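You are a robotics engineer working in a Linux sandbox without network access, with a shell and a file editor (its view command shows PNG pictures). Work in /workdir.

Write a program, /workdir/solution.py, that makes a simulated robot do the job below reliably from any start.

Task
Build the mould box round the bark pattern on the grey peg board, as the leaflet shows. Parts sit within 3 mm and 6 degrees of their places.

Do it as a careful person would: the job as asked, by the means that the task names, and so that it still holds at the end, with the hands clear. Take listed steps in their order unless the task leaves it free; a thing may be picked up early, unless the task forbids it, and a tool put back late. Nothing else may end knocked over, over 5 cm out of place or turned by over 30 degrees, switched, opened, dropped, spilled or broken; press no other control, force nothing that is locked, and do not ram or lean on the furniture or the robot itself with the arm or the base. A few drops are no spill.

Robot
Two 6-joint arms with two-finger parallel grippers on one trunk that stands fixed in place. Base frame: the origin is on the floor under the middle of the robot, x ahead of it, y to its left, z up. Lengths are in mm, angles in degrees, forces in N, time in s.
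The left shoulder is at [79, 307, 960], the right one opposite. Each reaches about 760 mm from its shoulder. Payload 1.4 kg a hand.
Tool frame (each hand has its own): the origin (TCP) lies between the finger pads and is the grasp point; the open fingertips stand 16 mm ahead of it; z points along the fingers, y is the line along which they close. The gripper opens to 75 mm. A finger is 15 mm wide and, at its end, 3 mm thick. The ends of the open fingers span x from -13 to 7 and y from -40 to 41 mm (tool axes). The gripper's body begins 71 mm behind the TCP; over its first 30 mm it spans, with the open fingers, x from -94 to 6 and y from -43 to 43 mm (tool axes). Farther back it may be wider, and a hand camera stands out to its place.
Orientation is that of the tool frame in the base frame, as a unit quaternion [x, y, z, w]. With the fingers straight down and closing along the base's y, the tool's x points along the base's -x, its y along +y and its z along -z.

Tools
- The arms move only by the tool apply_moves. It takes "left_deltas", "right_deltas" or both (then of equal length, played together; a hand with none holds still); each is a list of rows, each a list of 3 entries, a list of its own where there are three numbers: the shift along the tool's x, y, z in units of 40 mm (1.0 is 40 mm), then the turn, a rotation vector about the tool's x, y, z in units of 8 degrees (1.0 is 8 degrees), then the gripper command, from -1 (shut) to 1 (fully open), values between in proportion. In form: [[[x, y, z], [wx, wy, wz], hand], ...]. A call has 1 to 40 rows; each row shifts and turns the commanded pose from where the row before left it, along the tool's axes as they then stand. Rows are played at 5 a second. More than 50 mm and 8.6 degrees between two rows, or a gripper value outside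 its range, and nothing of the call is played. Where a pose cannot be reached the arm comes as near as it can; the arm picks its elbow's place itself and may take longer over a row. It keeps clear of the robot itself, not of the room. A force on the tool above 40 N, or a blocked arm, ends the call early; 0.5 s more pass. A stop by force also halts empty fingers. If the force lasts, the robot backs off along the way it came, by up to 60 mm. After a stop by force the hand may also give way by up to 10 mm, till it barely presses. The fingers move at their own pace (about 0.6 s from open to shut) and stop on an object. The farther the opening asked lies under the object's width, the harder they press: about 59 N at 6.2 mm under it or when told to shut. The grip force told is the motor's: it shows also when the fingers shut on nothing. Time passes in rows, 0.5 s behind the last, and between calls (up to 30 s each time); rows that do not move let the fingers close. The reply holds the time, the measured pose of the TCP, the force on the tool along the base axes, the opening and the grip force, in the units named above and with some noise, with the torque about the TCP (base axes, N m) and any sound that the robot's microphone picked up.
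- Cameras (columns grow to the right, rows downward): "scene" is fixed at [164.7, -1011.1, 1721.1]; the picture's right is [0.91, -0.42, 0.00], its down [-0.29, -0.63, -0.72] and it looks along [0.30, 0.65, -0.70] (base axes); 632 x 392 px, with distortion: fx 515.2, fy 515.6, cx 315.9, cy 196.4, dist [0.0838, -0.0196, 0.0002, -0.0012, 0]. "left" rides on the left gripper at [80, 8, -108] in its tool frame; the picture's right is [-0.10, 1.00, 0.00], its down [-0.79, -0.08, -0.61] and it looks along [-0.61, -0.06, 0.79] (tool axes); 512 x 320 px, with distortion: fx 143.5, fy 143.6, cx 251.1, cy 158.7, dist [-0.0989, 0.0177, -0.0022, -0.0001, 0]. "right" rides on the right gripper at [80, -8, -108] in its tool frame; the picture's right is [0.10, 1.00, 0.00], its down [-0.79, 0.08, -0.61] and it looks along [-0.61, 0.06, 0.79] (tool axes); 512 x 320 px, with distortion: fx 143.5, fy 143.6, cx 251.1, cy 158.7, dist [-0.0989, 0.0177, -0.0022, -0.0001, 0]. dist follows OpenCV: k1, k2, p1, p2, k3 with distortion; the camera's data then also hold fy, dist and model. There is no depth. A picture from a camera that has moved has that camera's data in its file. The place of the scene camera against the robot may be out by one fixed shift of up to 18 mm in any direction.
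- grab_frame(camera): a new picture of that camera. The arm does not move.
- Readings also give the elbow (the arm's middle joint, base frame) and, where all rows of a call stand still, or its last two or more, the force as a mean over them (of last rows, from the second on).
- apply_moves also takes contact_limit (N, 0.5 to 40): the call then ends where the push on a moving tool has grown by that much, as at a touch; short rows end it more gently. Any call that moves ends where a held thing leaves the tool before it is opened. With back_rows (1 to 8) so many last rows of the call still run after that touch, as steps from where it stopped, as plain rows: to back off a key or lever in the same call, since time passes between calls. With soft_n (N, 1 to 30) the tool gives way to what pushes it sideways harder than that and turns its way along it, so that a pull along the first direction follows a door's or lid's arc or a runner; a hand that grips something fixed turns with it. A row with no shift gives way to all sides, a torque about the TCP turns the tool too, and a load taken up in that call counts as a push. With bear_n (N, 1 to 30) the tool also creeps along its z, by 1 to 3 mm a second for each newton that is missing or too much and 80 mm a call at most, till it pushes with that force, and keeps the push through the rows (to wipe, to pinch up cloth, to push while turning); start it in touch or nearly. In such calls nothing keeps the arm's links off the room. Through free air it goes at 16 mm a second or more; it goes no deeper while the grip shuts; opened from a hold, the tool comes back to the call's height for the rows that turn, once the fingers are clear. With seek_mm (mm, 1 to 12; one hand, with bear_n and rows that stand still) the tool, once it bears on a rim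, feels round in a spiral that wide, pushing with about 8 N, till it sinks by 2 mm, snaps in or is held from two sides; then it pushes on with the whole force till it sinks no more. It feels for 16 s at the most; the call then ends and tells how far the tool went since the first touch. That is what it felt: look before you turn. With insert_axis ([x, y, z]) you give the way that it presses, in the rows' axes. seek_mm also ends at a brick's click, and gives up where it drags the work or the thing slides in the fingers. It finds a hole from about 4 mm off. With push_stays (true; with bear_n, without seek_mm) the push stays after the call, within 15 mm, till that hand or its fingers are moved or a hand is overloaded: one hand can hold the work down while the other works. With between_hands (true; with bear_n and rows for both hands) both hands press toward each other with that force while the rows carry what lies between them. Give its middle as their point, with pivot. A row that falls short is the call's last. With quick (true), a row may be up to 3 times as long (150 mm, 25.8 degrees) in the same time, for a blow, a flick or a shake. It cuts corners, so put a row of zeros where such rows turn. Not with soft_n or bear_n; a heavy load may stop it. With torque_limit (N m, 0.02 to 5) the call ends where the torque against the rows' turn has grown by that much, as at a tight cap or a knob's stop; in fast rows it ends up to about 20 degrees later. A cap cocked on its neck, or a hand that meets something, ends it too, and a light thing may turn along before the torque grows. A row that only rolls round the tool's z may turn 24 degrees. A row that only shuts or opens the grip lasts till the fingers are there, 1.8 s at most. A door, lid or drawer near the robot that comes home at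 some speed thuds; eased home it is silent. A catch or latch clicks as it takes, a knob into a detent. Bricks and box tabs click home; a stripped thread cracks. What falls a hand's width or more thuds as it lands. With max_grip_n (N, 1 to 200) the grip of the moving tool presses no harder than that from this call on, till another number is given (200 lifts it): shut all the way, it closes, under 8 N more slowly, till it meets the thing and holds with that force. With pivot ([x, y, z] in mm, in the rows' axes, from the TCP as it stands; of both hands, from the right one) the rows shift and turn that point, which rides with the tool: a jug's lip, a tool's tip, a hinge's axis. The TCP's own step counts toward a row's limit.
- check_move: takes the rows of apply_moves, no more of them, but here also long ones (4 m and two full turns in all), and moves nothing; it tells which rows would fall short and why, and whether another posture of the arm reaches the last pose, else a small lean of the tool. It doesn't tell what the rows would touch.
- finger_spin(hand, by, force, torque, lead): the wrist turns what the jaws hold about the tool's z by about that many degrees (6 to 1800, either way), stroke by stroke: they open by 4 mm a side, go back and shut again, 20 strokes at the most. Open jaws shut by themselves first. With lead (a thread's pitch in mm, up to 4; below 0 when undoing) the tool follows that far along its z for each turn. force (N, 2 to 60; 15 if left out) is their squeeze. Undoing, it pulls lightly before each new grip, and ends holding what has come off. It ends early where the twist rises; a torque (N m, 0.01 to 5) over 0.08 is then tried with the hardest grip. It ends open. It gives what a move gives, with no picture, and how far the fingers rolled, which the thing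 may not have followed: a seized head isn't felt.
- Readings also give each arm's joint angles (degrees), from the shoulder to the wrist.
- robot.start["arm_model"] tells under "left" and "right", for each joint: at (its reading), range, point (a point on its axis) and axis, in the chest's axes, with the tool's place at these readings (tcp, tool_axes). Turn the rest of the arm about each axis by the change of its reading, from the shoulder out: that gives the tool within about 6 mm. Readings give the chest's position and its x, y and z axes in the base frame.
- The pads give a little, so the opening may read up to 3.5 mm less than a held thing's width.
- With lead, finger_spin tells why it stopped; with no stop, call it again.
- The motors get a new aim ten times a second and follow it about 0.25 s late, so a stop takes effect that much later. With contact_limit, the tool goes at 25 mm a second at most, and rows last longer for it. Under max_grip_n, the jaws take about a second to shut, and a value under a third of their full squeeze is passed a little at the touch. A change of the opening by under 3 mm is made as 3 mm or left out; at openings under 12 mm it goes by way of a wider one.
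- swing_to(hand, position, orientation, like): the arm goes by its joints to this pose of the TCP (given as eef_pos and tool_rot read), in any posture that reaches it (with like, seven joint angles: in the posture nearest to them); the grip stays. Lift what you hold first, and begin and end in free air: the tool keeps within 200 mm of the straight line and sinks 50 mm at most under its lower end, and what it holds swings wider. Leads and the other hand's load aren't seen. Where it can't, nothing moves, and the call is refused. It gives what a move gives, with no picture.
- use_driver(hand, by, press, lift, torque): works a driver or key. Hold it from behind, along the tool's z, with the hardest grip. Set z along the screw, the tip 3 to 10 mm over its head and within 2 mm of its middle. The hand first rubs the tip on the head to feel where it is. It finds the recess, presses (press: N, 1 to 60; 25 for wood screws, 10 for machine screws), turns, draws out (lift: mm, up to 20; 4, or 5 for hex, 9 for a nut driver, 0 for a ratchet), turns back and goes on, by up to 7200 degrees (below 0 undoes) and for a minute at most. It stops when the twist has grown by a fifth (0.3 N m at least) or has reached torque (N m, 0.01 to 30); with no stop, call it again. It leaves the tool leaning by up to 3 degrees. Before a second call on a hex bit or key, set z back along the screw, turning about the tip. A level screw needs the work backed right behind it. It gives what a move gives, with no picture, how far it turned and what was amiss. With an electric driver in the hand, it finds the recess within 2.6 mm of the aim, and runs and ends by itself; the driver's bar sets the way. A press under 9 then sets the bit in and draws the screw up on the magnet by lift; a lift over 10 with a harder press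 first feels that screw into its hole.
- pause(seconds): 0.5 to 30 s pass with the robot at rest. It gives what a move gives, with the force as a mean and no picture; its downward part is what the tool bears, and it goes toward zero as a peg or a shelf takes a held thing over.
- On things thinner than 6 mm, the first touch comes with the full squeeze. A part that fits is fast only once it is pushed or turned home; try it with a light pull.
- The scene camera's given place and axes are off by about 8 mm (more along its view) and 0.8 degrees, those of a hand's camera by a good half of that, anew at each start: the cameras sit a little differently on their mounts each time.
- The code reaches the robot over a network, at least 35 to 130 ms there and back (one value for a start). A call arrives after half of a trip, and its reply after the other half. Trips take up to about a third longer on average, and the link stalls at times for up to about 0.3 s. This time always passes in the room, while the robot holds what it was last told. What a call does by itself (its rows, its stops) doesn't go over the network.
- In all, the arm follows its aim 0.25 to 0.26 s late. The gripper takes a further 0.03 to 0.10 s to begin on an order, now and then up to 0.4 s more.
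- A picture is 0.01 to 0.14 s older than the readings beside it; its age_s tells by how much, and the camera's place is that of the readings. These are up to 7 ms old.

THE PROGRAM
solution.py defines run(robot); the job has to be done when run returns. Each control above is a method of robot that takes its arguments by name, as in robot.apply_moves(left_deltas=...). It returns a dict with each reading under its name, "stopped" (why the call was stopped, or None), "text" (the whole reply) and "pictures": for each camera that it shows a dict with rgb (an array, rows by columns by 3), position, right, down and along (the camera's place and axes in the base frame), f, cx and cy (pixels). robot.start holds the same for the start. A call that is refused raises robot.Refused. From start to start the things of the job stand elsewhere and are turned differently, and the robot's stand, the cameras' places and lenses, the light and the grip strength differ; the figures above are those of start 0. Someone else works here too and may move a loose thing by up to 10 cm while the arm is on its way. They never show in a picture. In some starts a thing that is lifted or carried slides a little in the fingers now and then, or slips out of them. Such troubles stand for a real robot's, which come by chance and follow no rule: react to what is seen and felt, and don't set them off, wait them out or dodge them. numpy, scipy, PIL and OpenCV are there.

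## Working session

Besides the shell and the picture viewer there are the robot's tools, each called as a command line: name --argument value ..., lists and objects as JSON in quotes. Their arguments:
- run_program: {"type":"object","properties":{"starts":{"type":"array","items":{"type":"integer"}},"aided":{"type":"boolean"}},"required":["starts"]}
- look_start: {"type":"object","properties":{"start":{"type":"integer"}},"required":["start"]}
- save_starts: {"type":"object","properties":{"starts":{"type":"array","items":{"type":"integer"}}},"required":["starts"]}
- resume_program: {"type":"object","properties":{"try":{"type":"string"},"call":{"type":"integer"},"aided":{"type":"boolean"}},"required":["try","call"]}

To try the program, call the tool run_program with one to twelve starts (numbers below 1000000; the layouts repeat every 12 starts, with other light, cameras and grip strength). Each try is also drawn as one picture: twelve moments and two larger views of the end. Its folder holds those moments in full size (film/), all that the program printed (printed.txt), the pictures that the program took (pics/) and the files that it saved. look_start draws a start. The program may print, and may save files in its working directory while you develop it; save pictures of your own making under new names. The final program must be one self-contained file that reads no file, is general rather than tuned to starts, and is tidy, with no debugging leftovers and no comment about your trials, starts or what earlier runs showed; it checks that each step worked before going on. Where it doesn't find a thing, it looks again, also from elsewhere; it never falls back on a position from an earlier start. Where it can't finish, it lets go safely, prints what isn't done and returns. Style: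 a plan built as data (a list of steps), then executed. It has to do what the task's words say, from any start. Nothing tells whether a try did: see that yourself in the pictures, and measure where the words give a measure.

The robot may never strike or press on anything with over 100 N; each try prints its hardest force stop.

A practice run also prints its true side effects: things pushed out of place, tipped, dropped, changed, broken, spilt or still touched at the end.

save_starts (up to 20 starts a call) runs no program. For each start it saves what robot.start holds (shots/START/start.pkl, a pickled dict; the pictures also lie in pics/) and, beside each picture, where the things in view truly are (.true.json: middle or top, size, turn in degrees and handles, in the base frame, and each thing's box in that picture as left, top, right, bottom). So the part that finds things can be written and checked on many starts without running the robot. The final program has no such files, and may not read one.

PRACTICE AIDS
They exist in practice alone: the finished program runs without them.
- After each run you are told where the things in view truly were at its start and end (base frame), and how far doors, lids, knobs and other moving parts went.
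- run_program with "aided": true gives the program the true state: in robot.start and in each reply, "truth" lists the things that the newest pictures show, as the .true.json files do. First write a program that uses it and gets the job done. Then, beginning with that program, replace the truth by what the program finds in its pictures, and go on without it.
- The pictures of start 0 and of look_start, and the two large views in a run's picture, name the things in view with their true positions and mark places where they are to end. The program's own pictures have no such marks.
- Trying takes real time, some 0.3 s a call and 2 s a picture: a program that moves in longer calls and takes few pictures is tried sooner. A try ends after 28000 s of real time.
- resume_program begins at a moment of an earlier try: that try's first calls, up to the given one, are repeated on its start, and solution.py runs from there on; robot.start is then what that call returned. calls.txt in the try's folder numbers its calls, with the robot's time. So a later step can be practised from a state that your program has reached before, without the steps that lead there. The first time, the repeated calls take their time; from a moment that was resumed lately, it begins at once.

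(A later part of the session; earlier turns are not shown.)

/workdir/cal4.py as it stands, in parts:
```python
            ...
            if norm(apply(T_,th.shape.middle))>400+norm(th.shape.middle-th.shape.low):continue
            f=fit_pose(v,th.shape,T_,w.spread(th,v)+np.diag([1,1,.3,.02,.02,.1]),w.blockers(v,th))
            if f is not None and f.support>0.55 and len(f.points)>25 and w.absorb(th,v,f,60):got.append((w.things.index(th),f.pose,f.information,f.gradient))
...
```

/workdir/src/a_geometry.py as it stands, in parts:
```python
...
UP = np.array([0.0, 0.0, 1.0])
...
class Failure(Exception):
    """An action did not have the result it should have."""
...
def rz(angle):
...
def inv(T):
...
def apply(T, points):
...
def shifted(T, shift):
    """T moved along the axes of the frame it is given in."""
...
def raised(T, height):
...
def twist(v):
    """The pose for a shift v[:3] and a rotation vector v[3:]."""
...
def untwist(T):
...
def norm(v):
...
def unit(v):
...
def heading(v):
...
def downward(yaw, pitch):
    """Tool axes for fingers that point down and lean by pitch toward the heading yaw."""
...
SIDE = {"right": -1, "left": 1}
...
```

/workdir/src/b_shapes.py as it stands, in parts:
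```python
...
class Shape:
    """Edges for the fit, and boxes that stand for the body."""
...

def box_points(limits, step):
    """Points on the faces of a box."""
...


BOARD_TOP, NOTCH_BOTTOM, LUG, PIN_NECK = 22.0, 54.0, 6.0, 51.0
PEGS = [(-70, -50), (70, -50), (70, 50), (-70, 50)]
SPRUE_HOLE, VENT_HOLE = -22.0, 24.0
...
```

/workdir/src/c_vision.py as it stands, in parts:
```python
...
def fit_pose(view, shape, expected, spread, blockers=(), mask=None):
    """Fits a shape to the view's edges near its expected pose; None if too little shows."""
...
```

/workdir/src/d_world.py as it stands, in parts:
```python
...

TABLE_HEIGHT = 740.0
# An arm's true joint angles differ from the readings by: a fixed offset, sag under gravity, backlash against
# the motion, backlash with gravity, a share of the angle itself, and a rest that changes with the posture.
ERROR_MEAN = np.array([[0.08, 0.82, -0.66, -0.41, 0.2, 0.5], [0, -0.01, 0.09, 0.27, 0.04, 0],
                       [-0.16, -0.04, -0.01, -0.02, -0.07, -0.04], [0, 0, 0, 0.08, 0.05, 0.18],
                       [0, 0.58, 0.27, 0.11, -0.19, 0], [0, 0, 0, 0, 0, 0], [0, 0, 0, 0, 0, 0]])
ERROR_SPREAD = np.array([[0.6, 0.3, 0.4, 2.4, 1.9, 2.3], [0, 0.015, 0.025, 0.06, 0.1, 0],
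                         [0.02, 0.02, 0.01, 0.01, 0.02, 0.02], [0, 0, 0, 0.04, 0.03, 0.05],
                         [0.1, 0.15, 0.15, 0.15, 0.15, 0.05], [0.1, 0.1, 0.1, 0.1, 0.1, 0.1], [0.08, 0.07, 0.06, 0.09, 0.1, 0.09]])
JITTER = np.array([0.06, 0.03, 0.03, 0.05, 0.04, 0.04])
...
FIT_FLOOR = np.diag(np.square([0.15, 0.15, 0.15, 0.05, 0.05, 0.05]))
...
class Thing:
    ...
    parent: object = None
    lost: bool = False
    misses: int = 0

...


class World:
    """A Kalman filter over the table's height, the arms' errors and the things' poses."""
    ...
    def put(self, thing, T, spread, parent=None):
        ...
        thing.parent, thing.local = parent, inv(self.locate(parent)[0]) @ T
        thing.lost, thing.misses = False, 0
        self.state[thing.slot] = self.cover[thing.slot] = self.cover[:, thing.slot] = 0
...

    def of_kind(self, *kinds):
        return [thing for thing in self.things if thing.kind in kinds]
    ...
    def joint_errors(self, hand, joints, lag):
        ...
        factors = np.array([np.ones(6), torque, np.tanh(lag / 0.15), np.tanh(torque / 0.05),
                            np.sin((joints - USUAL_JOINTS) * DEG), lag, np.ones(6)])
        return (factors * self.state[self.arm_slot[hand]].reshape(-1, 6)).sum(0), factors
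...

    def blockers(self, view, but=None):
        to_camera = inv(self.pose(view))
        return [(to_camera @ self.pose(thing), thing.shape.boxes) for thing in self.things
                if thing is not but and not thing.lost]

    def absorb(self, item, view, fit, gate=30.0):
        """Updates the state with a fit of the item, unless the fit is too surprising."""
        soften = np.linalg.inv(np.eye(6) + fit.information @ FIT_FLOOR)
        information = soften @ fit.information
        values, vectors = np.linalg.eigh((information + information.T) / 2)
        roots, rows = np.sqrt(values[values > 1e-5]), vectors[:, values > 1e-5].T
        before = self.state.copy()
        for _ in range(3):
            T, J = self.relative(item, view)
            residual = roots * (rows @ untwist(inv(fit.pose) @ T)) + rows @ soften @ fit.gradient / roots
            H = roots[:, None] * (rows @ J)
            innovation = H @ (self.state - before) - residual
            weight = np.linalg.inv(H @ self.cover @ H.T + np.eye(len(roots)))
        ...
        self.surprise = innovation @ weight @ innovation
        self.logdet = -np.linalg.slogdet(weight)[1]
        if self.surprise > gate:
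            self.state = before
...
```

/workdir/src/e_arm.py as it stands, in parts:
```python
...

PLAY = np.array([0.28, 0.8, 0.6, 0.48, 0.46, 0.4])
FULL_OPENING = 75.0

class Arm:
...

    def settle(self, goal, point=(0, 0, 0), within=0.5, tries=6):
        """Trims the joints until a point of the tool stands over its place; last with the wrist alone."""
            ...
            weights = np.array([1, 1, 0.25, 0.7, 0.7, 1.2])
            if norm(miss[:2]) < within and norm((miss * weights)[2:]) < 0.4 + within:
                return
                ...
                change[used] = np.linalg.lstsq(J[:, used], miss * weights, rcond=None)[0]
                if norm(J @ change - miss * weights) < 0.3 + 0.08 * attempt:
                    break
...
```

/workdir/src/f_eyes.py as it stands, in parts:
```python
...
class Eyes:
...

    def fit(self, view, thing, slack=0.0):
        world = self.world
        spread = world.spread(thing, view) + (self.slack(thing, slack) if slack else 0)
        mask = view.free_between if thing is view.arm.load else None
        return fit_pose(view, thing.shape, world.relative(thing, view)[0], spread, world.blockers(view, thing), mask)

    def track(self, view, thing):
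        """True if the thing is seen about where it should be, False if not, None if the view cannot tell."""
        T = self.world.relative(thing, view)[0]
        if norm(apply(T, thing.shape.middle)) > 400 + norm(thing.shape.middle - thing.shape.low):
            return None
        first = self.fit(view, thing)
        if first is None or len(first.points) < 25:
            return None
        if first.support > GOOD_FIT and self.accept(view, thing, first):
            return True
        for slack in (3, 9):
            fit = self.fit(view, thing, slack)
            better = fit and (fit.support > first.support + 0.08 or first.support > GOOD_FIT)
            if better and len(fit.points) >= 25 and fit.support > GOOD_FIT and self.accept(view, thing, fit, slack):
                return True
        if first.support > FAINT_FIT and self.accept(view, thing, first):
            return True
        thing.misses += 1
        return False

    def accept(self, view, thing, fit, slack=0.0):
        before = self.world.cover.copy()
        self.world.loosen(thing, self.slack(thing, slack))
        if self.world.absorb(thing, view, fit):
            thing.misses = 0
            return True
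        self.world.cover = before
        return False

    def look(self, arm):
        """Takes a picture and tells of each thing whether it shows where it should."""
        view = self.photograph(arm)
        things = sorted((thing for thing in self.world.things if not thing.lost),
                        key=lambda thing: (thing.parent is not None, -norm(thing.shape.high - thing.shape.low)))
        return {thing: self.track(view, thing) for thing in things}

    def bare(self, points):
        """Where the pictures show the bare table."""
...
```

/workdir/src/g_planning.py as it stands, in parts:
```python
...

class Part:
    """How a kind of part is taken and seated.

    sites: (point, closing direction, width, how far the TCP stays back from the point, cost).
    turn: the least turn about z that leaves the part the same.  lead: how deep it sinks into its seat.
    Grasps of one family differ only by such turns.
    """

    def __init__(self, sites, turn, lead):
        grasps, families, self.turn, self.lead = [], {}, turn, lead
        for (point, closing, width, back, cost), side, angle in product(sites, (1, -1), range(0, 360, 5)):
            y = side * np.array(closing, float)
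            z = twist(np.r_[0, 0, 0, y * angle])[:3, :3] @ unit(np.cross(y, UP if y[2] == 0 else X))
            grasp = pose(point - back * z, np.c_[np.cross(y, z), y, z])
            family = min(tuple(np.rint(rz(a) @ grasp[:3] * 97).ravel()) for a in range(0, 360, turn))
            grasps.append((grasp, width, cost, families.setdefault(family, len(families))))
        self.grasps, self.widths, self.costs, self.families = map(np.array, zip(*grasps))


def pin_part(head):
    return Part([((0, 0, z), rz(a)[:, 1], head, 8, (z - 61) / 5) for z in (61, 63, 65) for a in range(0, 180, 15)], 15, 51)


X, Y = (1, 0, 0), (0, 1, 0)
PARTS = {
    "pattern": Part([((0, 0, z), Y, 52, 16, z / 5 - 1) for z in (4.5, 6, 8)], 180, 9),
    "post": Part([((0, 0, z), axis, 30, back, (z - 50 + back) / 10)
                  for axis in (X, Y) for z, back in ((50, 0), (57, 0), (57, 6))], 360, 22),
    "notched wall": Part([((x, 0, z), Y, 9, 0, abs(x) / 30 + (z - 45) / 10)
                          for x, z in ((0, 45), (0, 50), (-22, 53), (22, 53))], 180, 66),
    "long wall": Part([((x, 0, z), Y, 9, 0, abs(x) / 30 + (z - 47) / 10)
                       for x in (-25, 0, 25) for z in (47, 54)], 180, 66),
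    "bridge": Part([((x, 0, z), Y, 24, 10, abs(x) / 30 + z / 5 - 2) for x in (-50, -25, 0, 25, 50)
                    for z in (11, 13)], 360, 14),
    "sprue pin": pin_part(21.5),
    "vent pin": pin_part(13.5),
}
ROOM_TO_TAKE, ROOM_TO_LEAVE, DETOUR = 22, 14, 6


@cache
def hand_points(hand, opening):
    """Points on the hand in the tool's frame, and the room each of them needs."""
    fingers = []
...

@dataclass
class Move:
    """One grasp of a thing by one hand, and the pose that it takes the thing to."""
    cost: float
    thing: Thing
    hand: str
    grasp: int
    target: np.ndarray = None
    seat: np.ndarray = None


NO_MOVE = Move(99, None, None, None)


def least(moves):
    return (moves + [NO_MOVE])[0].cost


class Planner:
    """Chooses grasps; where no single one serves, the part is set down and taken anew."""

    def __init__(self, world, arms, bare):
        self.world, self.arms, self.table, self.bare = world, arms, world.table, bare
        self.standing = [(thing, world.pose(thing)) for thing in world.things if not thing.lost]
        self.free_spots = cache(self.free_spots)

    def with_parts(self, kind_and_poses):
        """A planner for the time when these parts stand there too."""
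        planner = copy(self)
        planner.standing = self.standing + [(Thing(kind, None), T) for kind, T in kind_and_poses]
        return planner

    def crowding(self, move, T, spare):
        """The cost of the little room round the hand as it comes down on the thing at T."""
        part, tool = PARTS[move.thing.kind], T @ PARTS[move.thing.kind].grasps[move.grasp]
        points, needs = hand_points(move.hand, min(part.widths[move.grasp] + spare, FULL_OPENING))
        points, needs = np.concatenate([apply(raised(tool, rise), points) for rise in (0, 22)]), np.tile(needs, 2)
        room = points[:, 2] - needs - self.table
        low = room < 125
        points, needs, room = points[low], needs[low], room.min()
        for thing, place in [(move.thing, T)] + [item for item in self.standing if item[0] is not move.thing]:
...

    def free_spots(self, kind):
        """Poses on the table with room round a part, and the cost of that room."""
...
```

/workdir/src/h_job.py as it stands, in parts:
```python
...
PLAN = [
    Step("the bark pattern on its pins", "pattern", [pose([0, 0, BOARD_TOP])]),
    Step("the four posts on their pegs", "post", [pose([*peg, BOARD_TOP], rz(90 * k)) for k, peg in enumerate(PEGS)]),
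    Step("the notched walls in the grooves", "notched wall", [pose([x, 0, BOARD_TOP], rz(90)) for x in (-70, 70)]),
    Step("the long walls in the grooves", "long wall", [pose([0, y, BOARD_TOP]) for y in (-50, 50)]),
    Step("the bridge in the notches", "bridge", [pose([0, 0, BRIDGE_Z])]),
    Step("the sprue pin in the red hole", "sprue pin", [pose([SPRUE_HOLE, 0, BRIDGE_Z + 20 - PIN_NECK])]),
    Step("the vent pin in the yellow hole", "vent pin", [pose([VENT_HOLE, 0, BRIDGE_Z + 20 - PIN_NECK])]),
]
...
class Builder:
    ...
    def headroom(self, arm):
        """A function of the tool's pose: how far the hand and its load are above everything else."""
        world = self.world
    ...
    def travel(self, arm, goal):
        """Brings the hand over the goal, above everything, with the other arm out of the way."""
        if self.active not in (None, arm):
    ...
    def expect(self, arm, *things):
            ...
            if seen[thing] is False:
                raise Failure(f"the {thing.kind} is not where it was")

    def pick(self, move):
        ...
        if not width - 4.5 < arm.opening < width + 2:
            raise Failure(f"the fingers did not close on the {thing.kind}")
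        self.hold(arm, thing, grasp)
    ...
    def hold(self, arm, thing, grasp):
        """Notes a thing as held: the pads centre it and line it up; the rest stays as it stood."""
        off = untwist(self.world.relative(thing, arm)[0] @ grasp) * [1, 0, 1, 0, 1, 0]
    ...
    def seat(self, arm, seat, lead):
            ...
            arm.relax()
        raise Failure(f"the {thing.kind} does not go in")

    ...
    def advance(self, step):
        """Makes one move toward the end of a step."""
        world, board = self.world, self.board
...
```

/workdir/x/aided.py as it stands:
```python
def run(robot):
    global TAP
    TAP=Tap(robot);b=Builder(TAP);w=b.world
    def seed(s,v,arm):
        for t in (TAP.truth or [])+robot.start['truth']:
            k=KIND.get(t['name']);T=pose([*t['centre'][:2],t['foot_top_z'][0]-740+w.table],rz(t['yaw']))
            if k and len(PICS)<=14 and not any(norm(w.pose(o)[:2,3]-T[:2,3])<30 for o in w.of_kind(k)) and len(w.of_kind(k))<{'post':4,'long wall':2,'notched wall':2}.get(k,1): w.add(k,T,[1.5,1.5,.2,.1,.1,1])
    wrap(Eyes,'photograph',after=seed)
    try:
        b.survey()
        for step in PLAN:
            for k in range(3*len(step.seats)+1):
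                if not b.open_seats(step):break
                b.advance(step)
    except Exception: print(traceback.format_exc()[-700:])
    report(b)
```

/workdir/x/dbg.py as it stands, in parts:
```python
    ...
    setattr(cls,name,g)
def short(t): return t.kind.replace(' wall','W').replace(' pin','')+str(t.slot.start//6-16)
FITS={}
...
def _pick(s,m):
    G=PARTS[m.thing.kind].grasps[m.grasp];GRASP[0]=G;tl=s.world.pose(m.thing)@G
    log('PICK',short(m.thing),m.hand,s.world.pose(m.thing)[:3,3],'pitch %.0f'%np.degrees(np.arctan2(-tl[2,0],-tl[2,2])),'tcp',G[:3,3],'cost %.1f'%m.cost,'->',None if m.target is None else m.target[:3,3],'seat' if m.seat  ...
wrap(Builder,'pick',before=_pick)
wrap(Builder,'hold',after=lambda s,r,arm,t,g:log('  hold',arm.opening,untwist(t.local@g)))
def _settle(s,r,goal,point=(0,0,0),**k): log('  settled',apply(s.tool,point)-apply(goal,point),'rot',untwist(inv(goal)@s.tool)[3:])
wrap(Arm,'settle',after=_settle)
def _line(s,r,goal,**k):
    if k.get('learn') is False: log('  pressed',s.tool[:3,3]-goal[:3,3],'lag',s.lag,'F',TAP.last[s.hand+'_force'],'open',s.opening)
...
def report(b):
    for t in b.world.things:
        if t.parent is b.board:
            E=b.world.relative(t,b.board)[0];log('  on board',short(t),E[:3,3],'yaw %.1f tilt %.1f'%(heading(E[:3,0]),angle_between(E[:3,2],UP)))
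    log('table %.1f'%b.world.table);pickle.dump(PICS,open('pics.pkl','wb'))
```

```bash
cd /workdir && python3 - <<'EOF'
s=open('src/d_world.py').read()
s=s.replace("[0, 0.58, 0.27, 0.11, -0.19, 0], [0, 0, 0, 0, 0, 0], [0, 0, 0, 0, 0, 0]])","[0, 0.58, 0.27, 0.11, -0.19, 0], [-0.06, -0.1, -0.07, -0.06, -0.06, -0.04], [0, 0, 0, 0, 0, 0]])")
s=s.replace("[0.1, 0.1, 0.1, 0.1, 0.1, 0.1], [0.08, 0.07, 0.06, 0.09, 0.1, 0.09]])","[0.04, 0.04, 0.03, 0.03, 0.04, 0.03],\n                         [0.08, 0.07, 0.06, 0.09, 0.1, 0.09]])")
s=s.replace("DEG), lag, np.ones(6)])","DEG), lag - np.clip(lag, -PLAY, PLAY), np.ones(6)])")
s=s.replace('''# the motion, backlash with gravity, a share of the angle itself, and a rest that changes with the posture.''','''# the motion, backlash with gravity, a share of the angle itself, flex under a push, and a rest that changes
# with the posture.''')
s=s.replace("TABLE_HEIGHT = 740.0\n","TABLE_HEIGHT = 740.0\n# How far a joint's command leads before the joint overcomes its friction.\nPLAY = np.array([0.28, 0.8, 0.6, 0.48, 0.46, 0.4])\n")
s=s.replace('''    lost: bool = False
''','''    seat: np.ndarray = None
    lost: bool = False
''')
s=s.replace("thing.lost, thing.misses = False, 0","thing.seat, thing.lost, thing.misses = None, False, 0")
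s=s.replace('''    def absorb(self, item, view, fit, gate=30.0):
        """Updates the state with a fit of the item, unless the fit is too surprising."""
        soften = np.linalg.inv(np.eye(6) + fit.information @ FIT_FLOOR)
        information = soften @ fit.information
''','''    def absorb(self, item, view, fit, gate=30.0):
        """Updates the state with a fit of the item, unless the fit is too surprising."""
        soften = np.linalg.inv(np.eye(6) + fit.information @ FIT_FLOOR)
        return self.update(item, view, fit.pose, soften @ fit.information, soften @ fit.gradient, gate)

    def fasten(self, thing, seat, play):
        """Notes that a thing sits in a seat of its parent, with this much play."""
        thing.seat = seat
        self.update(thing, thing.parent, seat, np.diag(1 / np.square(play)), np.zeros(6), np.inf)

    def update(self, item, frame, measured, information, gradient, gate):
''')
s=s.replace("T, J = self.relative(item, view)\n            residual = roots * (rows @ untwist(inv(fit.pose) @ T)) + rows @ soften @ fit.gradient / roots","T, J = self.relative(item, frame)\n            residual = roots * (rows @ untwist(inv(measured) @ T)) + rows @ gradient / roots")
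s=s.replace("        self.logdet = -np.linalg.slogdet(weight)[1]\n","")
s=s.replace('''    def of_kind(self''','''    def riders(self, thing):
        """Everything that sits on a thing, or on something that does."""
        return [item for rider in self.things if rider.parent is thing for item in [rider] + self.riders(rider)]

    def of_kind(self''')
open('src/d_world.py','w').write(s)
s=open('src/e_arm.py').read()
s=s.replace("PLAY = np.array([0.28, 0.8, 0.6, 0.48, 0.46, 0.4])\n","")
open('src/e_arm.py','w').write(s)

s=open('src/b_shapes.py').read()
s=s.replace('''def box_points(limits''','''def joined(shapes_and_poses):
    """One shape from several that stand square to each other."""
    edges, boxes = [], []
    for shape, T in shapes_and_poses:
        R = T[:3, :3]
        edges += zip(apply(T, shape.start), apply(T, shape.end), shape.face @ R.T, shape.other @ R.T, shape.kind, shape.trust)
        boxes += list(np.sort(apply(pose(T[:3, 3], rz(90 * round(heading(R[:, 0]) / 90))), shape.boxes), 1))
    return Shape(edges, boxes)


def box_points(limits''')
open('src/b_shapes.py','w').write(s)

s=open('src/f_eyes.py').read()
a=s.index("    def fit(self, view");b=s.index("    def bare(")
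s=s[:a]+'''    def fit(self, view, thing, slack=0.0):
        """With slack, the thing is sought together with all that is seated on it."""
        world, shape, group = self.world, thing.shape, [thing]
        if slack:
            group += [rider for rider in world.riders(thing) if rider.seat is not None]
            shape = joined([(item.shape, world.relative(item, thing)[0]) for item in group])
        mask = view.free_between if thing is view.arm.load else None
        return fit_pose(view, shape, world.relative(thing, view)[0], world.spread(thing, view) + self.slack(thing, slack),
                        world.blockers(view, group), mask)

    def accept(self, view, thing, fit, slack=0.0):
        before = self.world.cover.copy()
        self.world.loosen(thing, self.slack(thing, slack))
        if self.world.absorb(thing, view, fit):
            thing.misses = 0
            return True
        self.world.cover = before
        return False

    def track(self, view, thing, slacks=()):
        """True if the thing is seen about where it should be, False if not, None if the view cannot tell."""
        T = self.world.relative(thing, view)[0]
        if norm(apply(T, thing.shape.middle)) > 400 + norm(thing.shape.middle - thing.shape.low):
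            return None
        first = self.fit(view, thing)
        if first is None or len(first.points) < 25:
            return None
        if first.support > GOOD_FIT and self.accept(view, thing, first):
            return True
        for slack in slacks:
            fit = self.fit(view, thing, slack)
            better = fit and (fit.support > first.support + 0.08 or first.support > GOOD_FIT)
            if better and len(fit.points) >= 25 and fit.support > GOOD_FIT and self.accept(view, thing, fit, slack):
                return True
        if first.support > FAINT_FIT and self.accept(view, thing, first):
            return True
        thing.misses += len(first.points) >= 60
        return False

    def look(self, arm, *focus):
        """Takes a picture and tells of each thing whether it shows; those in focus are also sought near by."""
        view = self.photograph(arm)
        things = sorted((thing for thing in self.world.things if not thing.lost),
                        key=lambda thing: (thing.parent is not None, -norm(thing.shape.high - thing.shape.low)))
        return {thing: self.track(view, thing, (3, 9) if thing in focus or thing.misses and thing.seat is None else ())
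                for thing in things}

'''+s[b:]
open('src/f_eyes.py','w').write(s)
s=open('src/d_world.py').read()
s=s.replace("def blockers(self, view, but=None):","def blockers(self, view, but):").replace("if thing is not but and not thing.lost]","if thing not in but and not thing.lost]")
open('src/d_world.py','w').write(s)
EOF
sed -i 's/w.blockers(v,th)/w.blockers(v,[th])/' cal.py cal4.py; cat plan_test.py
```

```text
from dev import *
for s in map(int,sys.argv[1:] or range(12)):
    w=truth_world(s);B=w.of_kind('board')[0];out=[];t0=time.time()
    for st in PLAN:
        seats=[w.pose(B)@x for x in st.seats]
        for n in range(3*len(seats)):
            p=Planner(w,lambda P:P[:,0]>320);things=[t for t in w.of_kind(st.kind) if t.parent is not B]
            if not things or not seats: break
            try: m=p.next_move(things,seats)
            except Failure as e: out.append(st.kind+' FAIL');break
            G=PARTS[st.kind].grasps[m.grasp];tl=m.target@G
            out.append('%s%s%s%.0f/%.1f'%(st.kind[0],m.hand[0].upper(),'*' if m.seat is None else '',np.degrees(np.arctan2(-tl[2,0],-tl[2,2])),m.cost))
            w.put(m.thing,m.target,[1]*6,None if m.seat is None else B);seats=[x for x in seats if x is not m.seat]
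    print(s,' '.join(out),'%.0fs'%(time.time()-t0))
```

```bash
cd /workdir && python3 - <<'EOF'
s=open('src/g_planning.py').read()
a=s.index("class Part:");b=s.index("@cache\ndef hand_points")
s=s[:a]+'''class Part:
    """How a kind of part is taken and seated.

    sites: (point, closing direction, width, how far the TCP stays back from the point, cost).
    turn: the least turn about z that leaves it fit for its seat; grasps of one family differ only by such turns.
    depth: how far it sinks into its seat.  play: how closely the seat holds it.
    """

    def __init__(self, sites, turn, depth, play):
        grasps, families, self.turn, self.depth, self.play = [], {}, turn, depth, play
        for (point, closing, width, back, cost), side, angle in product(sites, (1, -1), range(0, 360, 5)):
            y = side * np.array(closing, float)
            z = twist(np.r_[0, 0, 0, y * angle])[:3, :3] @ unit(np.cross(y, UP if y[2] == 0 else X))
            grasp = pose(point - back * z, np.c_[np.cross(y, z), y, z])
            family = min(tuple(np.rint(rz(a) @ grasp[:3] * 97).ravel()) for a in range(0, 360, turn))
            grasps.append((grasp, width, cost, families.setdefault(family, len(families))))
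        self.grasps, self.widths, self.costs, self.families = map(np.array, zip(*grasps))

    def alike(self, seat):
        return [seat @ pose(turn=rz(angle)) for angle in range(0, 360, self.turn)]


def pin_part(head):
    sites = [((0, 0, z), rz(a)[:, 1], head, 8, (z - 61) / 5) for z in (61, 63, 65) for a in range(0, 180, 15)]
    return Part(sites, 15, PIN_NECK, [1.2, 1.2, 1, 2, 2, 30])


X, Y = (1, 0, 0), (0, 1, 0)
PARTS = {
    "pattern": Part([((0, 0, z), Y, 52, 16, z / 5 - 1) for z in (4.5, 6, 8)], 180, 8, [0.6, 0.6, 0.2, 0.3, 0.3, 1]),
    "post": Part([((0, 0, z), axis, 30, back, (z - 50 + back) / 10) for axis in (X, Y)
                  for z, back in ((50, 0), (57, 0), (57, 6))], 360, 22, [0.35, 0.35, 0.15, 0.25, 0.25, 1.3]),
    "notched wall": Part([((x, 0, z), Y, 9, 0, abs(x) / 30 + (z - 45) / 10)
                          for x, z in ((0, 45), (0, 50), (-22, 53), (22, 53))], 180, 66, [0.7, 0.4, 0.15, 0.5, 0.15, 0.5]),
    "long wall": Part([((x, 0, z), Y, 9, 0, abs(x) / 30 + (z - 47) / 10)
                       for x in (-25, 0, 25) for z in (47, 54)], 180, 66, [0.7, 0.4, 0.15, 0.5, 0.15, 0.4]),
    "bridge": Part([((x, 0, z), Y, 24, 10, abs(x) / 30 + z / 5 - 2) for x in (-50, -25, 0, 25, 50)
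                    for z in (11, 13)], 180, 8, [1.2, 0.7, 0.3, 0.4, 0.2, 0.5]),
    "sprue pin": pin_part(21.5),
    "vent pin": pin_part(13.5),
}
ROOM_TO_TAKE, ROOM_TO_LEAVE, DETOUR = 22, 14, 6


'''+s[b:]
a=s.index("@dataclass\nclass Move");b=s.index("    def free_spots(")
s=s[:a]+'''@dataclass
class Move:
    """One grasp of a thing by one arm, and the pose that it takes the thing to."""
    cost: float
    thing: Thing = None
    arm: Arm = None
    grasp: np.ndarray = None
    width: float = None
    family: int = None
    target: np.ndarray = None
    seats: bool = False


NO_MOVE = Move(99)


def cheapest(moves):
    return min(moves + [NO_MOVE], key=lambda move: move.cost)


class Planner:
    """Chooses grasps; where no single one serves, the part is set down and taken anew."""

    def __init__(self, world, arms, bare):
        self.world, self.arms, self.table, self.bare = world, arms, world.table, bare
        self.standing = [(thing, world.pose(thing)) for thing in world.things
                         if not thing.lost and not isinstance(thing.parent, Arm)]
        self.free_spots = cache(self.free_spots)

    def with_parts(self, kind_and_poses):
        """A planner for the time when these parts stand there too."""
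        planner = copy(self)
        planner.standing = self.standing + [(Thing(kind, None), T) for kind, T in kind_and_poses]
        return planner

    def crowding(self, move, T, spare):
        """The cost of the little room round the hand as it comes down on the thing at T."""
        tool = T @ move.grasp
        points, needs = hand_points(move.arm.hand, min(move.width + spare, FULL_OPENING))
        points, needs = np.concatenate([apply(raised(tool, rise), points) for rise in (0, 22)]), np.tile(needs, 2)
        room = points[:, 2] - needs - self.table
        low = room < 125
        points, needs, room = points[low], needs[low], room.min()
        for thing, place in [(move.thing, T)] + [item for item in self.standing if item[0] is not move.thing]:
            if room > 2 and len(points) and norm(place[:2, 3] - tool[:2, 3]) < 280:
                room = min(room, (distance(points, place, thing.shape.boxes) - needs).min() + 3 * (place is T))
        return np.inf if room < 2 else 5 / min(room, 10) - 0.5

    def grasps(self, thing, T, rise, spare):
        """The grasps of a thing at T that an arm reaches with room to spare, the best first."""
        part, moves = PARTS[thing.kind], []
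        for arm in self.arms:
            costs = posture_cost(arm, T @ part.grasps, rise) + part.costs / 2
            moves += [Move(costs[g], thing, arm, part.grasps[g], part.widths[g], part.families[g])
                      for g in np.argsort(costs)[:350] if costs[g] < 14]
        for move in moves:
            move.cost += self.crowding(move, T, spare)
        return sorted((move for move in moves if move.cost < np.inf), key=lambda move: move.cost)

    def takes(self, thing):
        return self.grasps(thing, self.world.pose(thing), 30, ROOM_TO_TAKE)

    def leaves(self, thing, seat):
        return self.grasps(thing, seat, PARTS[thing.kind].depth + 10, ROOM_TO_LEAVE)

    def route(self, takes, leaves, seat):
        """The best first move from these ways to take a thing to these ways to seat it."""
        if not takes or not leaves:
            return NO_MOVE
        best = {(leave.arm, leave.family): leave for leave in reversed(leaves)}
        moves = [replace(take, cost=take.cost + leave.cost, target=seat @ leave.grasp @ inv(take.grasp), seats=True)
                 for take in takes if (leave := best.get((take.arm, take.family)))]
        if cheapest(moves).cost > takes[0].cost + leaves[0].cost + DETOUR:
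            moves += self.detours(takes[:40], leaves[:40])
        return cheapest(moves)

    def next_move(self, things, seats):
        """Pairs things of one kind with open seats, and begins with the pair that the others would hinder most."""
        takes, leaves = [self.takes(thing) for thing in things], [self.leaves(things[0], seat) for seat in seats]
        moves = [[self.route(take, leave, seat) for leave, seat in zip(leaves, seats)] for take in takes]
        ranked = []
        for t, s in zip(*linear_sum_assignment([[move.cost for move in row] for row in moves])):
            if moves[t][s] is not NO_MOVE:
                later = self.with_parts([(things[t].kind, seat) for seat in seats if seat is not seats[s]])
                before = takes[t][0].cost + leaves[s][0].cost
                after = cheapest(later.takes(things[t])).cost + cheapest(later.leaves(things[t], seats[s])).cost
                ranked.append((before - after + moves[t][s].cost / 10, moves[t][s]))
        if not ranked:
            raise Failure(f"no grasp brings the {things[0].kind} to its place")
        return min(ranked, key=lambda item: item[0])[1]

    def onward(self, held, seats, may_seat):
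        """Where a thing can go as it is held: to one of the seats, or else to the table for a new grasp."""
        part = PARTS[held.thing.kind]
        move = cheapest([replace(held, target=T, seats=True, cost=self.crowding(held, T, ROOM_TO_LEAVE)
                                 + posture_cost(held.arm, T @ held.grasp, part.depth + 10))
                         for seat in seats for T in part.alike(seat) if may_seat])
        leaves = sorted((leave for seat in seats for leave in self.leaves(held.thing, seat)), key=lambda leave: leave.cost)
        return move if move.cost < 16 or not leaves else cheapest(self.detours([held], leaves[:40]))

    def detours(self, takes, leaves):
        """Good first moves by way of a free spot on the table."""
        places, costs = self.free_spots(takes[0].thing.kind)
        there, onward = (np.array([move.cost + posture_cost(move.arm, places @ move.grasp, 35) for move in moves])
                         for moves in (takes, leaves))
        total, moves = there.min(0) + onward.min(0) + costs, []
        for k in np.argsort(total)[:1500]:
            if len(moves) > 30 or total[k] == np.inf:
                break
            take, leave = takes[there[:, k].argmin()], leaves[onward[:, k].argmin()]
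            cost = (total[k] + self.crowding(take, places[k], ROOM_TO_LEAVE)
                    + self.crowding(replace(leave, thing=take.thing), places[k], ROOM_TO_TAKE))
            moves += [replace(take, cost=cost + DETOUR - 2, target=places[k])] * bool(cost < np.inf)
        return moves

'''+s[b:]
open('src/g_planning.py','w').write(s)
EOF
cat > src/j_job.py <<'EOF'
# --------------------------------------------------------------------------- the job


@dataclass
class Step:
    """Put parts of one kind, in any order, at these poses in the frame of the base."""
    name: str
    kind: str
    base: str
    seats: list


BRIDGE_Z = BOARD_TOP + NOTCH_BOTTOM - LUG
PLAN = [
    Step("the bark pattern on its pins", "pattern", "board", [pose([0, 0, BOARD_TOP])]),
    Step("the four posts on their pegs", "post", "board",
         [pose([*peg, BOARD_TOP], rz(90 * k)) for k, peg in enumerate(PEGS)]),
    Step("the notched walls in the grooves", "notched wall", "board", [pose([x, 0, BOARD_TOP], rz(90)) for x in (-70, 70)]),
    Step("the long walls in the grooves", "long wall", "board", [pose([0, y, BOARD_TOP]) for y in (-50, 50)]),
    Step("the bridge in the notches", "bridge", "board", [pose([0, 0, BRIDGE_Z])]),
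    Step("the sprue pin in the red hole", "sprue pin", "bridge", [pose([SPRUE_HOLE, 0, 22.5 - PIN_NECK])]),
    Step("the vent pin in the yellow hole", "vent pin", "bridge", [pose([VENT_HOLE, 0, 21 - PIN_NECK])]),
]

PARK = {"right": pose([250, -400, 1030], downward(0, 15)), "left": pose([260, 340, 1030], downward(0, 15))}
SURVEY = {"right": [(320, -130, 950, 10, 0), (390, -40, 950, 75, 15), (500, -130, 940, -15, 22), (580, -290, 940, 10, 28),
                    (380, -280, 950, 50, 0), (320, -480, 950, -10, 0), (500, -490, 940, -35, 22), (410, -230, 940, -70, 15)],
          "left": [(330, 110, 950, -10, 0), (390, 30, 950, -85, 15), (520, 80, 940, -10, 28), (540, 230, 950, -10, 24),
                   (350, 250, 960, -30, 0), (410, 160, 950, 50, 15)]}
SEARCH = [(0, 0)] * 3 + [(1, 0), (-1, 0), (0, 1), (0, -1), (1.5, 1.5), (-1.5, -1.5), (1.5, -1.5), (-1.5, 1.5)]
SQUEEZE = np.diag(np.square([0, 0.3, 0, 0.4, 0, 0.4]))
MOST_TROUBLES = 25


class Builder:
    def __init__(self, robot):
        self.world = World()
        self.eyes = Eyes(self.world)
        self.arms = [Arm(robot, self.world, hand) for hand in SIDE]
        self.active, self.held, self.jams = None, None, 0

    def the(self, kind):
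        return self.world.of_kind(kind)[0]

    def planner(self):
        return Planner(self.world, self.arms, self.eyes.bare)

    # ---- moving about

    def headroom(self, arm):
        """A function of the tool's pose: how far the hand and its load are above everything else."""
        world = self.world
        top = max([apply(world.pose(thing), thing.shape.corners)[:, 2].max() for thing in world.things
                   if thing is not arm.load] + [world.table + 75])
        points, needs = hand_points(arm.hand, FULL_OPENING)
        load = apply(arm.load.local, arm.load.shape.corners) if arm.load else points
        return lambda tool: min((apply(tool, points)[:, 2] - needs).min(), apply(tool, load)[:, 2].min()) - top - 22

    def rise(self, arm):
        missing = -self.headroom(arm)(arm.tool)
        if missing > 4:
            arm.line(arm.eased(raised(arm.tool, missing)))

    def travel(self, arm, goal):
        """Brings the hand over the goal, above everything, with the other arm out of the way."""
        if self.active not in (None, arm):
            self.park(self.active)
        self.active, room = arm, self.headroom(arm)
        self.rise(arm)
        arm.swing(arm.eased(raised(goal, max(0, -room(goal)))), room)

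    def park(self, arm):
        self.rise(arm)
        arm.swing(PARK[arm.hand], self.headroom(arm))
        self.active = None

    def survey(self):
        for arm in self.arms:
            arm.swing(PARK[arm.hand])
        for arm in self.arms:
            for x, y, z, yaw, pitch in SURVEY[arm.hand]:
                self.travel(arm, pose([x, y, z], downward(yaw, pitch)))
                self.eyes.look(arm)

    # ---- taking and seating

    def expect(self, arm, *things):
        seen = self.eyes.look(arm, self.the("board"), *things)
        for thing in things:
            if seen[thing] is False:
                thing.lost = thing is not arm.load
                raise Failure(f"the {thing.kind} is not where it was")

    def pick(self, move):
        arm, thing, grasp, world = move.arm, move.thing, move.grasp, self.world
        arm.grip = min(1.0, 2 * (move.width + ROOM_TO_TAKE) / FULL_OPENING - 1)
        self.travel(arm, world.pose(thing) @ grasp)
        self.expect(arm, thing)
        arm.line(arm.eased(raised(world.pose(thing) @ grasp, 36)))
        self.expect(arm, thing)
        arm.line(raised(world.pose(thing) @ grasp, 2), step=10)
        arm.settle(world.pose(thing) @ grasp, within=0.9)
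        arm.open_to(0)
        if not move.width - 4.5 < arm.opening < move.width + 2:
            arm.open_to(move.width + ROOM_TO_TAKE)
            thing.lost = True
            raise Failure(f"the fingers did not close on the {thing.kind}")
        self.hold(move)
        arm.line(raised(arm.tool, 36), step=6)
        self.expect(arm, thing)

    def hold(self, move):
        """Notes a thing as held: the pads centre it and line it up; the rest stays as it stood."""
        arm, thing = move.arm, move.thing
        off = untwist(self.world.relative(thing, arm)[0] @ move.grasp) * [1, 0, 1, 0, 1, 0]
        local = twist(off) @ inv(move.grasp)
        self.world.put(thing, arm.tool @ local, seen_from(local, in_hand(1.0, 0.9) + SQUEEZE), arm)
        arm.load, self.held, self.jams = thing, move, 0

    def release(self, arm, parent=None):
        thing, world = arm.load, self.world
        arm.relax()
        T = world.pose(thing)
        arm.open_to(arm.opening + ROOM_TO_LEAVE)
        arm.load = self.held = None
        world.put(thing, T, [1, 1, 1.5, 0.7, 0.7, 1.2], parent)
        arm.line(arm.eased(raised(arm.tool, 40)), step=8)

    def insert(self, arm, base, seat):
        """Lowers the held part into a seat of the base; where it meets the rim, it looks and aims anew."""
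        thing, world = arm.load, self.world
        mouth = PARTS[thing.kind].depth

        def tool(height, aside=(0, 0)):
            return world.pose(base) @ shifted(seat, [*aside, height]) @ inv(thing.local)

        def sinks_to(height, aside):
            arm.line(tool(height, aside), step=4, learn=False)
            return (inv(seat) @ world.relative(thing, base)[0])[2, 3] < max(height + 6, 3.5)

        self.travel(arm, tool(mouth + 10))
        self.expect(arm, thing, base)
        for aside in SEARCH:
            arm.line(tool(mouth + 7, aside), step=8)
            self.expect(arm, thing, base)
            arm.line(tool(mouth + 4, aside), step=8)
            arm.settle(tool(mouth + 4, aside), thing.local[:3, 3])
            went_in = all(sinks_to(height, aside) for height in [mouth - d for d in (11, 26) if d < mouth] + [-9])
            world.loosen(self.the("board"), on_table(0.4, 0.2))
            world.loosen(thing, self.eyes.slack(thing, 0.5))
            if went_in:
                return
            self.eyes.look(arm, thing, self.the("board"))
            arm.relax()
        self.jams += 1
        raise Failure(f"the {thing.kind} does not go in")

    def set_down(self, arm, target):
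        thing = arm.load
        self.travel(arm, target @ inv(thing.local))
        self.expect(arm, thing)
        arm.line(raised(target @ inv(thing.local), 6), step=10)
        arm.settle(raised(target @ inv(thing.local), 5), thing.local[:3, 3], within=1.0)
        arm.line(raised(target @ inv(thing.local), -5), step=3, learn=False)
        self.release(arm)
        self.expect(arm, thing)

    def seat(self, arm, base, seat):
        thing = arm.load
        self.insert(arm, base, seat)
        self.release(arm, base)
        self.expect(arm, thing)
        off = untwist(inv(seat) @ self.world.relative(thing, base)[0] @ pose(thing.shape.middle)) - [*thing.shape.middle, 0, 0, 0]
        if norm(off[:3]) > 3.5 or norm(off[3:5]) > 5 or abs(off[5]) > 5 + PARTS[thing.kind].play[5]:
            raise Failure(f"the {thing.kind} does not sit right")
        self.world.fasten(thing, seat, PARTS[thing.kind].play)

    def open_seats(self, step):
        taken = [thing.seat for thing in self.world.of_kind(step.kind) if thing.seat is not None]
        return [seat for seat in step.seats if not any(norm(seat[:3, 3] - other[:3, 3]) < 5 for other in taken)]

    def advance(self, step):
        """Makes one move toward the end of a step."""
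        world, base = self.world, self.the(step.base)
        planned = world.pose(base)
        seats = [planned @ seat for seat in self.open_seats(step)]
        if self.held:
            move = self.planner().onward(replace(self.held, cost=0, grasp=inv(self.held.thing.local)), seats, not self.jams)
        else:
            move = self.planner().next_move([thing for thing in world.of_kind(step.kind) if thing.seat is None], seats)
            self.pick(move)
        if move.seats:
            self.seat(move.arm, base, inv(planned) @ move.target)
        else:
            self.set_down(move.arm, move.target)


EOF
rm src/h_job.py
python3 - <<'EOF'
s=open('/workdir/src/e_arm.py').read()
s=s.replace("within=0.5, tries=6):","within=0.45, tries=12):").replace("if norm(miss[:2]) < within and norm((miss * weights)[2:]) < 0.4 + within:","allowed = within + 0.06 * attempt\n            if norm(miss[:2]) < allowed and norm((miss * weights)[2:]) < 0.45 + allowed:").replace("0.3 + 0.08 * attempt","0.3 + 0.05 * attempt")
open('/workdir/src/e_arm.py','w').write(s)
s=open('/workdir/x/dbg.py').read()
s=s.replace("G=PARTS[m.thing.kind].grasps[m.grasp];","G=m.grasp;").replace("short(m.thing),m.hand,","short(m.thing),m.arm.hand,").replace("'seat' if m.seat is not None else","'seat' if m.seats else")
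s=s.replace("lambda s,r,arm,t,g:log('  hold',arm.opening,untwist(t.local@g))","lambda s,r,m:log('  hold',m.arm.opening,untwist(m.thing.local@m.grasp))")
s=s.replace("if t.parent is b.board:\n            E=b.world.relative(t,b.board)[0]","if isinstance(t.parent,Thing):\n            E=b.world.relative(t,b.the('board'))[0]")
s=s.replace("t.slot.start//6-16","t.slot.start//6-18")
s=s.replace("def _line(s,r,goal,**k):","""MOVES=[]
def _send(s,cmds,rest=0,**k): MOVES.append([s.hand,TAP.n,s.joints.copy(),s.command.copy(),np.array(cmds),rest,s.play.copy(),s.load and s.load.kind])
def _sent(s,r,cmds,rest=0,**k): MOVES[-1]+=[s.joints.copy(),s.command.copy()]
wrap(Arm,'send',before=_send,after=_sent)
def _fasten(s,t,seat,play): log('  seated',short(t),untwist(inv(seat)@s.relative(t,t.parent)[0]))
wrap(World,'fasten',before=_fasten)
def _line(s,r,goal,**k):""")
s=s.replace("pickle.dump(PICS,open('pics.pkl','wb'))","pickle.dump(PICS,open('pics.pkl','wb'));pickle.dump(MOVES,open('moves.pkl','wb'))")
open('/workdir/x/dbg.py','w').write(s)
open('/workdir/x/aided.py','w').write('''def run(robot):
    global TAP
    TAP=Tap(robot);b=Builder(TAP);w=b.world
    def seed(s,v,arm):
        for t in (TAP.truth or [])+robot.start['truth']:
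            k=KIND.get(t['name']);T=pose([*t['centre'][:2],t['foot_top_z'][0]-740+w.table],rz(t['yaw']))
            if k and len(PICS)<=14 and not any(norm(w.pose(o)[:2,3]-T[:2,3])<30 for o in w.of_kind(k)) and len(w.of_kind(k))<{'post':4,'long wall':2,'notched wall':2}.get(k,1): w.add(k,T,[1.5,1.5,.2,.1,.1,1])
    wrap(Eyes,'photograph',after=seed)
    try:
        b.survey();bad=0
        for step in PLAN:
            while b.open_seats(step):
                try: b.advance(step)
                except Failure as f:
                    log('FAILURE',f);print(f);bad+=1
                    if bad>3: raise
                    a=b.active;a.anchor()
                    if a.load and a.opening<b.held.width-5: a.load.lost=True;w.put(a.load,w.pose(a.load),[1]*6);a.load.lost=True;a.load=b.held=None;a.open_to(60)
                    b.rise(a);b.eyes.look(a)
                    for o in w.things:
                        if o.lost:
                            c=[t for t in TAP.truth if KIND.get(t['name'])==o.kind];t=min(c,key=lambda t:norm(np.array(t['centre'])-w.pose(o)[:3,3]));log('truth',t)
                            assert t['tilt']<5
                            w.put(o,pose([*t['centre'][:2],t['foot_top_z'][0]-740+w.table],rz(t['yaw'])),[2,2,.3,.2,.2,1.5])
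        b.park(b.active)
    except Exception: print(traceback.format_exc()[-500:])
    report(b)
''')
EOF
./build.sh x/dbg.py x/aided.py;  python3 mock.py 10 | tail; tail -5 /tmp/m/debug.txt debug.txt | cut -c1-200
```

```text
1516 solution.py
the pattern is not where it was
Traceback (most recent call last):
  File "<string>", line 1502, in run
  File "<string>", line 1414, in advance
  File "<string>", line 1445, in g
  File "<string>", line 1321, in pick
  File "<string>", line 1315, in expect
Failure: the pattern is not where it was

calls 47tail: option used in invalid context -- 5
```

run_program --starts '[13,15,17]' --aided true

```text
start 13: the program ran to its end; ended at 536 s after 421 calls; force stops 0; side effects: mb wall2 is still touched; picture: runs/014_start13/film.png
truly, at the start (base frame, mm): peg board middle [389.0, -177.0, 762.0], turned -16.0 degrees; corner post middle [487.0, -411.0, 773.0], turned 166.0 degrees; corner post middle [584.0, -526.0, 773.0], turned -52.0 degrees; corner post middle [626.0, -71.0, 773.0], turned 148.0 degrees; corner post middle [628.0, -299.0, 773.0], turned -12.0 degrees; long mould wall middle [545.0, 205.0, 777.0], turned 5.0 degrees; notched mould wall middle [550.0, 155.0, 777.0], turned 5.0 degrees; long mould wall middle [554.0, 105.0, 777.0], turned 5.0 degrees; notched mould wall middle [559.0, 55.0, 777.0], turned 5.0 degrees; bark pattern middle [362.0, 95.0, 749.0], turned 1.0 degrees; wooden bridge middle [308.0, -470.0, 750.0], turned -100.0 degrees; sprue pin middle [384.0, -519.0, 774.0], turned 142.0 degrees; vent pin middle [381.0, -416.0, 779.0], turned -85.0 degrees; silicone beaker middle [365.0, 440.0, 918.0], turned -90.0 degrees; air filter middle [365.0, 365.0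, 896.0], turned -90.0 degrees; blue pump valve middle [455.0, 380.0, 905.0], turned -90.0 degrees
truly, at the end (base frame, mm): peg board middle [389.0, -177.0, 762.0], turned -16.0 degrees; corner post middle [336.0, -109.0, 795.0], turned -107.0 degrees; corner post middle [308.0, -205.0, 795.0], turned -16.0 degrees; corner post middle [471.0, -148.0, 795.0], turned 164.0 degrees; corner post middle [443.0, -244.0, 795.0], turned 74.0 degrees; long mould wall middle [404.0, -129.0, 793.0], turned -16.0 degrees; notched mould wall middle [322.0, -157.0, 793.0], turned -106.0 degrees; long mould wall middle [389.0, -228.0, 870.0], turned -17.0 degrees; notched mould wall middle [457.0, -196.0, 793.0], turned 74.0 degrees; bark pattern middle [390.0, -176.0, 771.0], turned -16.0 degrees; wooden bridge middle [308.0, -470.0, 750.0], turned -100.0 degrees; sprue pin middle [384.0, -519.0, 774.0], turned 142.0 degrees; vent pin middle [381.0, -416.0, 779.0], turned -85.0 degrees; air filter middle [365.0, 365.0, 896.0], turned -90.0 degrees; silicone beaker middle [365.0, 440.0, 918.0], turned -90.0 degrees; pin block middle [379.0, -386.0, 758.0], turned -85.0 degrees
the long wall does not sit right
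the long wall is not where it was
the long wall is not where it was
the long wall is not where it was
n advance
    self.seat(move.arm, base, inv(planned) @ move.target)
    ~~~~~~~~~^^^^^^^^^^^^^^^^^^^^^^^^^^^^^^^^^^^^^^^^^^^^
  File "solution.py", line 1393, in seat
    self.insert(arm, base, seat)
    ~~~~~~~~~~~^^^^^^^^^^^^^^^^^
  File "solution.py", line 1365, in insert
    self.expect(arm, thing, base)
    ~~~~~~~~~~~^^^^^^^^^^^^^^^^^^
  File "solution.py", line 1315, in expect
    raise Failure(f"the {thing.kind} is not where it was")
<run_path>.Failure: the long wall is not where it was

start 15: the program ran to its end; ended at 702 s after 586 calls; force stops 2, the hardest at 42 N; side effects: mb wall3 is still touched; picture: runs/014_start15/film.png
truly, at the start (base frame, mm): peg board middle [496.0, -110.0, 762.0], turned -89.0 degrees; corner post middle [621.0, -148.0, 773.0], turned 70.0 degrees; corner post middle [581.0, -403.0, 773.0], turned -100.0 degrees; corner post middle [337.0, -133.0, 773.0], turned 45.0 degrees; corner post middle [641.0, -213.0, 773.0], turned -37.0 degrees; long mould wall middle [538.0, 222.0, 777.0], turned 1.0 degrees; notched mould wall middle [539.0, 172.0, 777.0], turned 1.0 degrees; long mould wall middle [539.0, 122.0, 777.0], turned 1.0 degrees; notched mould wall middle [540.0, 72.0, 777.0], turned 1.0 degrees; bark pattern middle [421.0, 227.0, 749.0], turned 175.0 degrees; wooden bridge middle [619.0, -276.0, 750.0], turned 171.0 degrees; sprue pin middle [675.0, -26.0, 774.0], turned 11.0 degrees; vent pin middle [431.0, -340.0, 779.0], turned -95.0 degrees; air filter middle [415.0, 415.0, 896.0], turned -90.0 degrees; silicone beaker middle [415.0, 490.0, 918.0], turned -90.0 degrees; blue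 pump valve middle [505.0, 430.0, 905.0], turned -90.0 degrees
truly, at the end (base frame, mm): peg board middle [497.0, -110.0, 762.0], turned -89.0 degrees; corner post middle [545.0, -39.0, 795.0], turned -179.0 degrees; corner post middle [445.0, -41.0, 795.0], turned -89.0 degrees; corner post middle [549.0, -178.0, 795.0], turned 91.0 degrees; corner post middle [448.0, -181.0, 795.0], turned 4.0 degrees; long mould wall middle [538.0, 222.0, 777.0], turned 1.0 degrees; notched mould wall middle [495.0, -40.0, 793.0], turned 1.0 degrees; long mould wall middle [539.0, 122.0, 777.0], turned 1.0 degrees; notched mould wall middle [500.0, -179.0, 793.0], turned 1.0 degrees; bark pattern middle [497.0, -110.0, 771.0], turned 91.0 degrees; wooden bridge middle [619.0, -276.0, 750.0], turned 171.0 degrees; sprue pin middle [675.0, -26.0, 774.0], turned 11.0 degrees; vent pin middle [431.0, -340.0, 779.0], turned -95.0 degrees; pin block middle [434.0, -311.0, 758.0], turned -95.0 degrees; air filter middle [415.0, 415.0, 896.0], turned -90.0 degrees; silicone beaker middle [415.0, 490.0, 918.0], turned -90.0 degrees
the left arm stopped in row 6 (left hand): the held thing left the tool; the commanded pose is now the measured one
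the right arm stopped in row 7 (right hand): the force on the tool passed its limit at 42 N (the readings are from after the stop); the commanded pose is now the measured one
the right arm stopped in row 7 (right hand): the force on the tool passed its limit at 42 N (the readings are from after the stop); the commanded pose is now the measured one
the notched wall does not go in
 "solution.py", line 1502, in run
    try: b.advance(step)
         ~~~~~~~~~^^^^^^
  File "solution.py", line 1416, in advance
    self.seat(move.arm, base, inv(planned) @ move.target)
    ~~~~~~~~~^^^^^^^^^^^^^^^^^^^^^^^^^^^^^^^^^^^^^^^^^^^^
  File "solution.py", line 1393, in seat
    self.insert(arm, base, seat)
    ~~~~~~~~~~~^^^^^^^^^^^^^^^^^
  File "solution.py", line 1379, in insert
    raise Failure(f"the {thing.kind} does not go in")
<run_path>.Failure: the notched wall does not go in

start 17: the program ran to its end; ended at 251 s after 201 calls; force stops 0; side effects: none; picture: runs/014_start17/film.png
truly, at the start (base frame, mm): peg board middle [507.0, -82.0, 762.0], turned -84.0 degrees; corner post middle [365.0, -182.0, 773.0], turned 72.0 degrees; corner post middle [585.0, -497.0, 773.0], turned -87.0 degrees; corner post middle [694.0, -126.0, 773.0], turned 43.0 degrees; corner post middle [641.0, -315.0, 773.0], turned -87.0 degrees; long mould wall middle [544.0, 224.0, 777.0], turned -6.0 degrees; notched mould wall middle [539.0, 175.0, 777.0], turned -6.0 degrees; long mould wall middle [534.0, 125.0, 777.0], turned -6.0 degrees; notched mould wall middle [528.0, 75.0, 777.0], turned -6.0 degrees; bark pattern middle [389.0, 258.0, 749.0], turned 174.0 degrees; wooden bridge middle [497.0, -417.0, 750.0], turned -176.0 degrees; sprue pin middle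 [700.0, -269.0, 774.0], turned 179.0 degrees; vent pin middle [393.0, -331.0, 779.0], turned -118.0 degrees; wall rack middle [536.0, 150.0, 750.0], turned -96.0 degrees; air filter middle [415.0, 415.0, 896.0], turned -90.0 degrees; pin block middle [407.0, -304.0, 758.0], turned -118.0 degrees
truly, at the end (base frame, mm): peg board middle [507.0, -82.0, 762.0], turned -84.0 degrees; corner post middle [564.0, -146.0, 795.0], turned 96.0 degrees; corner post middle [450.0, -18.0, 795.0], turned -84.0 degrees; corner post middle [465.0, -157.0, 795.0], turned 6.0 degrees; corner post middle [627.0, -380.0, 755.0], turned -61.0 degrees; long mould wall middle [544.0, 224.0, 777.0], turned -6.0 degrees; notched mould wall middle [539.0, 175.0, 777.0], turned -6.0 degrees; long mould wall middle [534.0, 125.0, 777.0], turned -6.0 degrees; notched mould wall middle [528.0, 75.0, 777.0], turned -6.0 degrees; bark pattern middle [507.0, -82.0, 771.0], turned 97.0 degrees; wooden bridge middle [497.0, -417.0, 750.0], turned -176.0 degrees; sprue pin middle [700.0, -269.0, 774.0], turned 179.0 degrees; vent pin middle [393.0, -331.0, 779.0], turned -118.0 degrees; air filter middle [415.0, 415.0, 896.0], turned -90.0 degrees; silicone beaker middle [415.0, 490.0, 918.0], turned -90.0 degrees; mould box leaflet middle [854.0, -154.0, 873.0], turned -95.0 degrees
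the left arm stopped in row 7 (left hand): the held thing left the tool; the commanded pose is now the measured one
the right arm stopped in row 5 (right hand): the held thing left the tool; the commanded pose is now the measured one
^^
  File "solution.py", line 1445, in g
    r=f(s,*a,**k)
  File "solution.py", line 813, in send
    raise Failure(f"the {self.hand} arm {self.stopped}")
<run_path>.Failure: the right arm stopped in row 5 (right hand): the held thing left the tool; the commanded pose is now the measured one

During handling of the above exception, another exception occurred:

Traceback (most recent call last):
  File "solution.py", line 1512, in run
    assert t['tilt']<5
           ^^^^^^^^^^^
AssertionError
```

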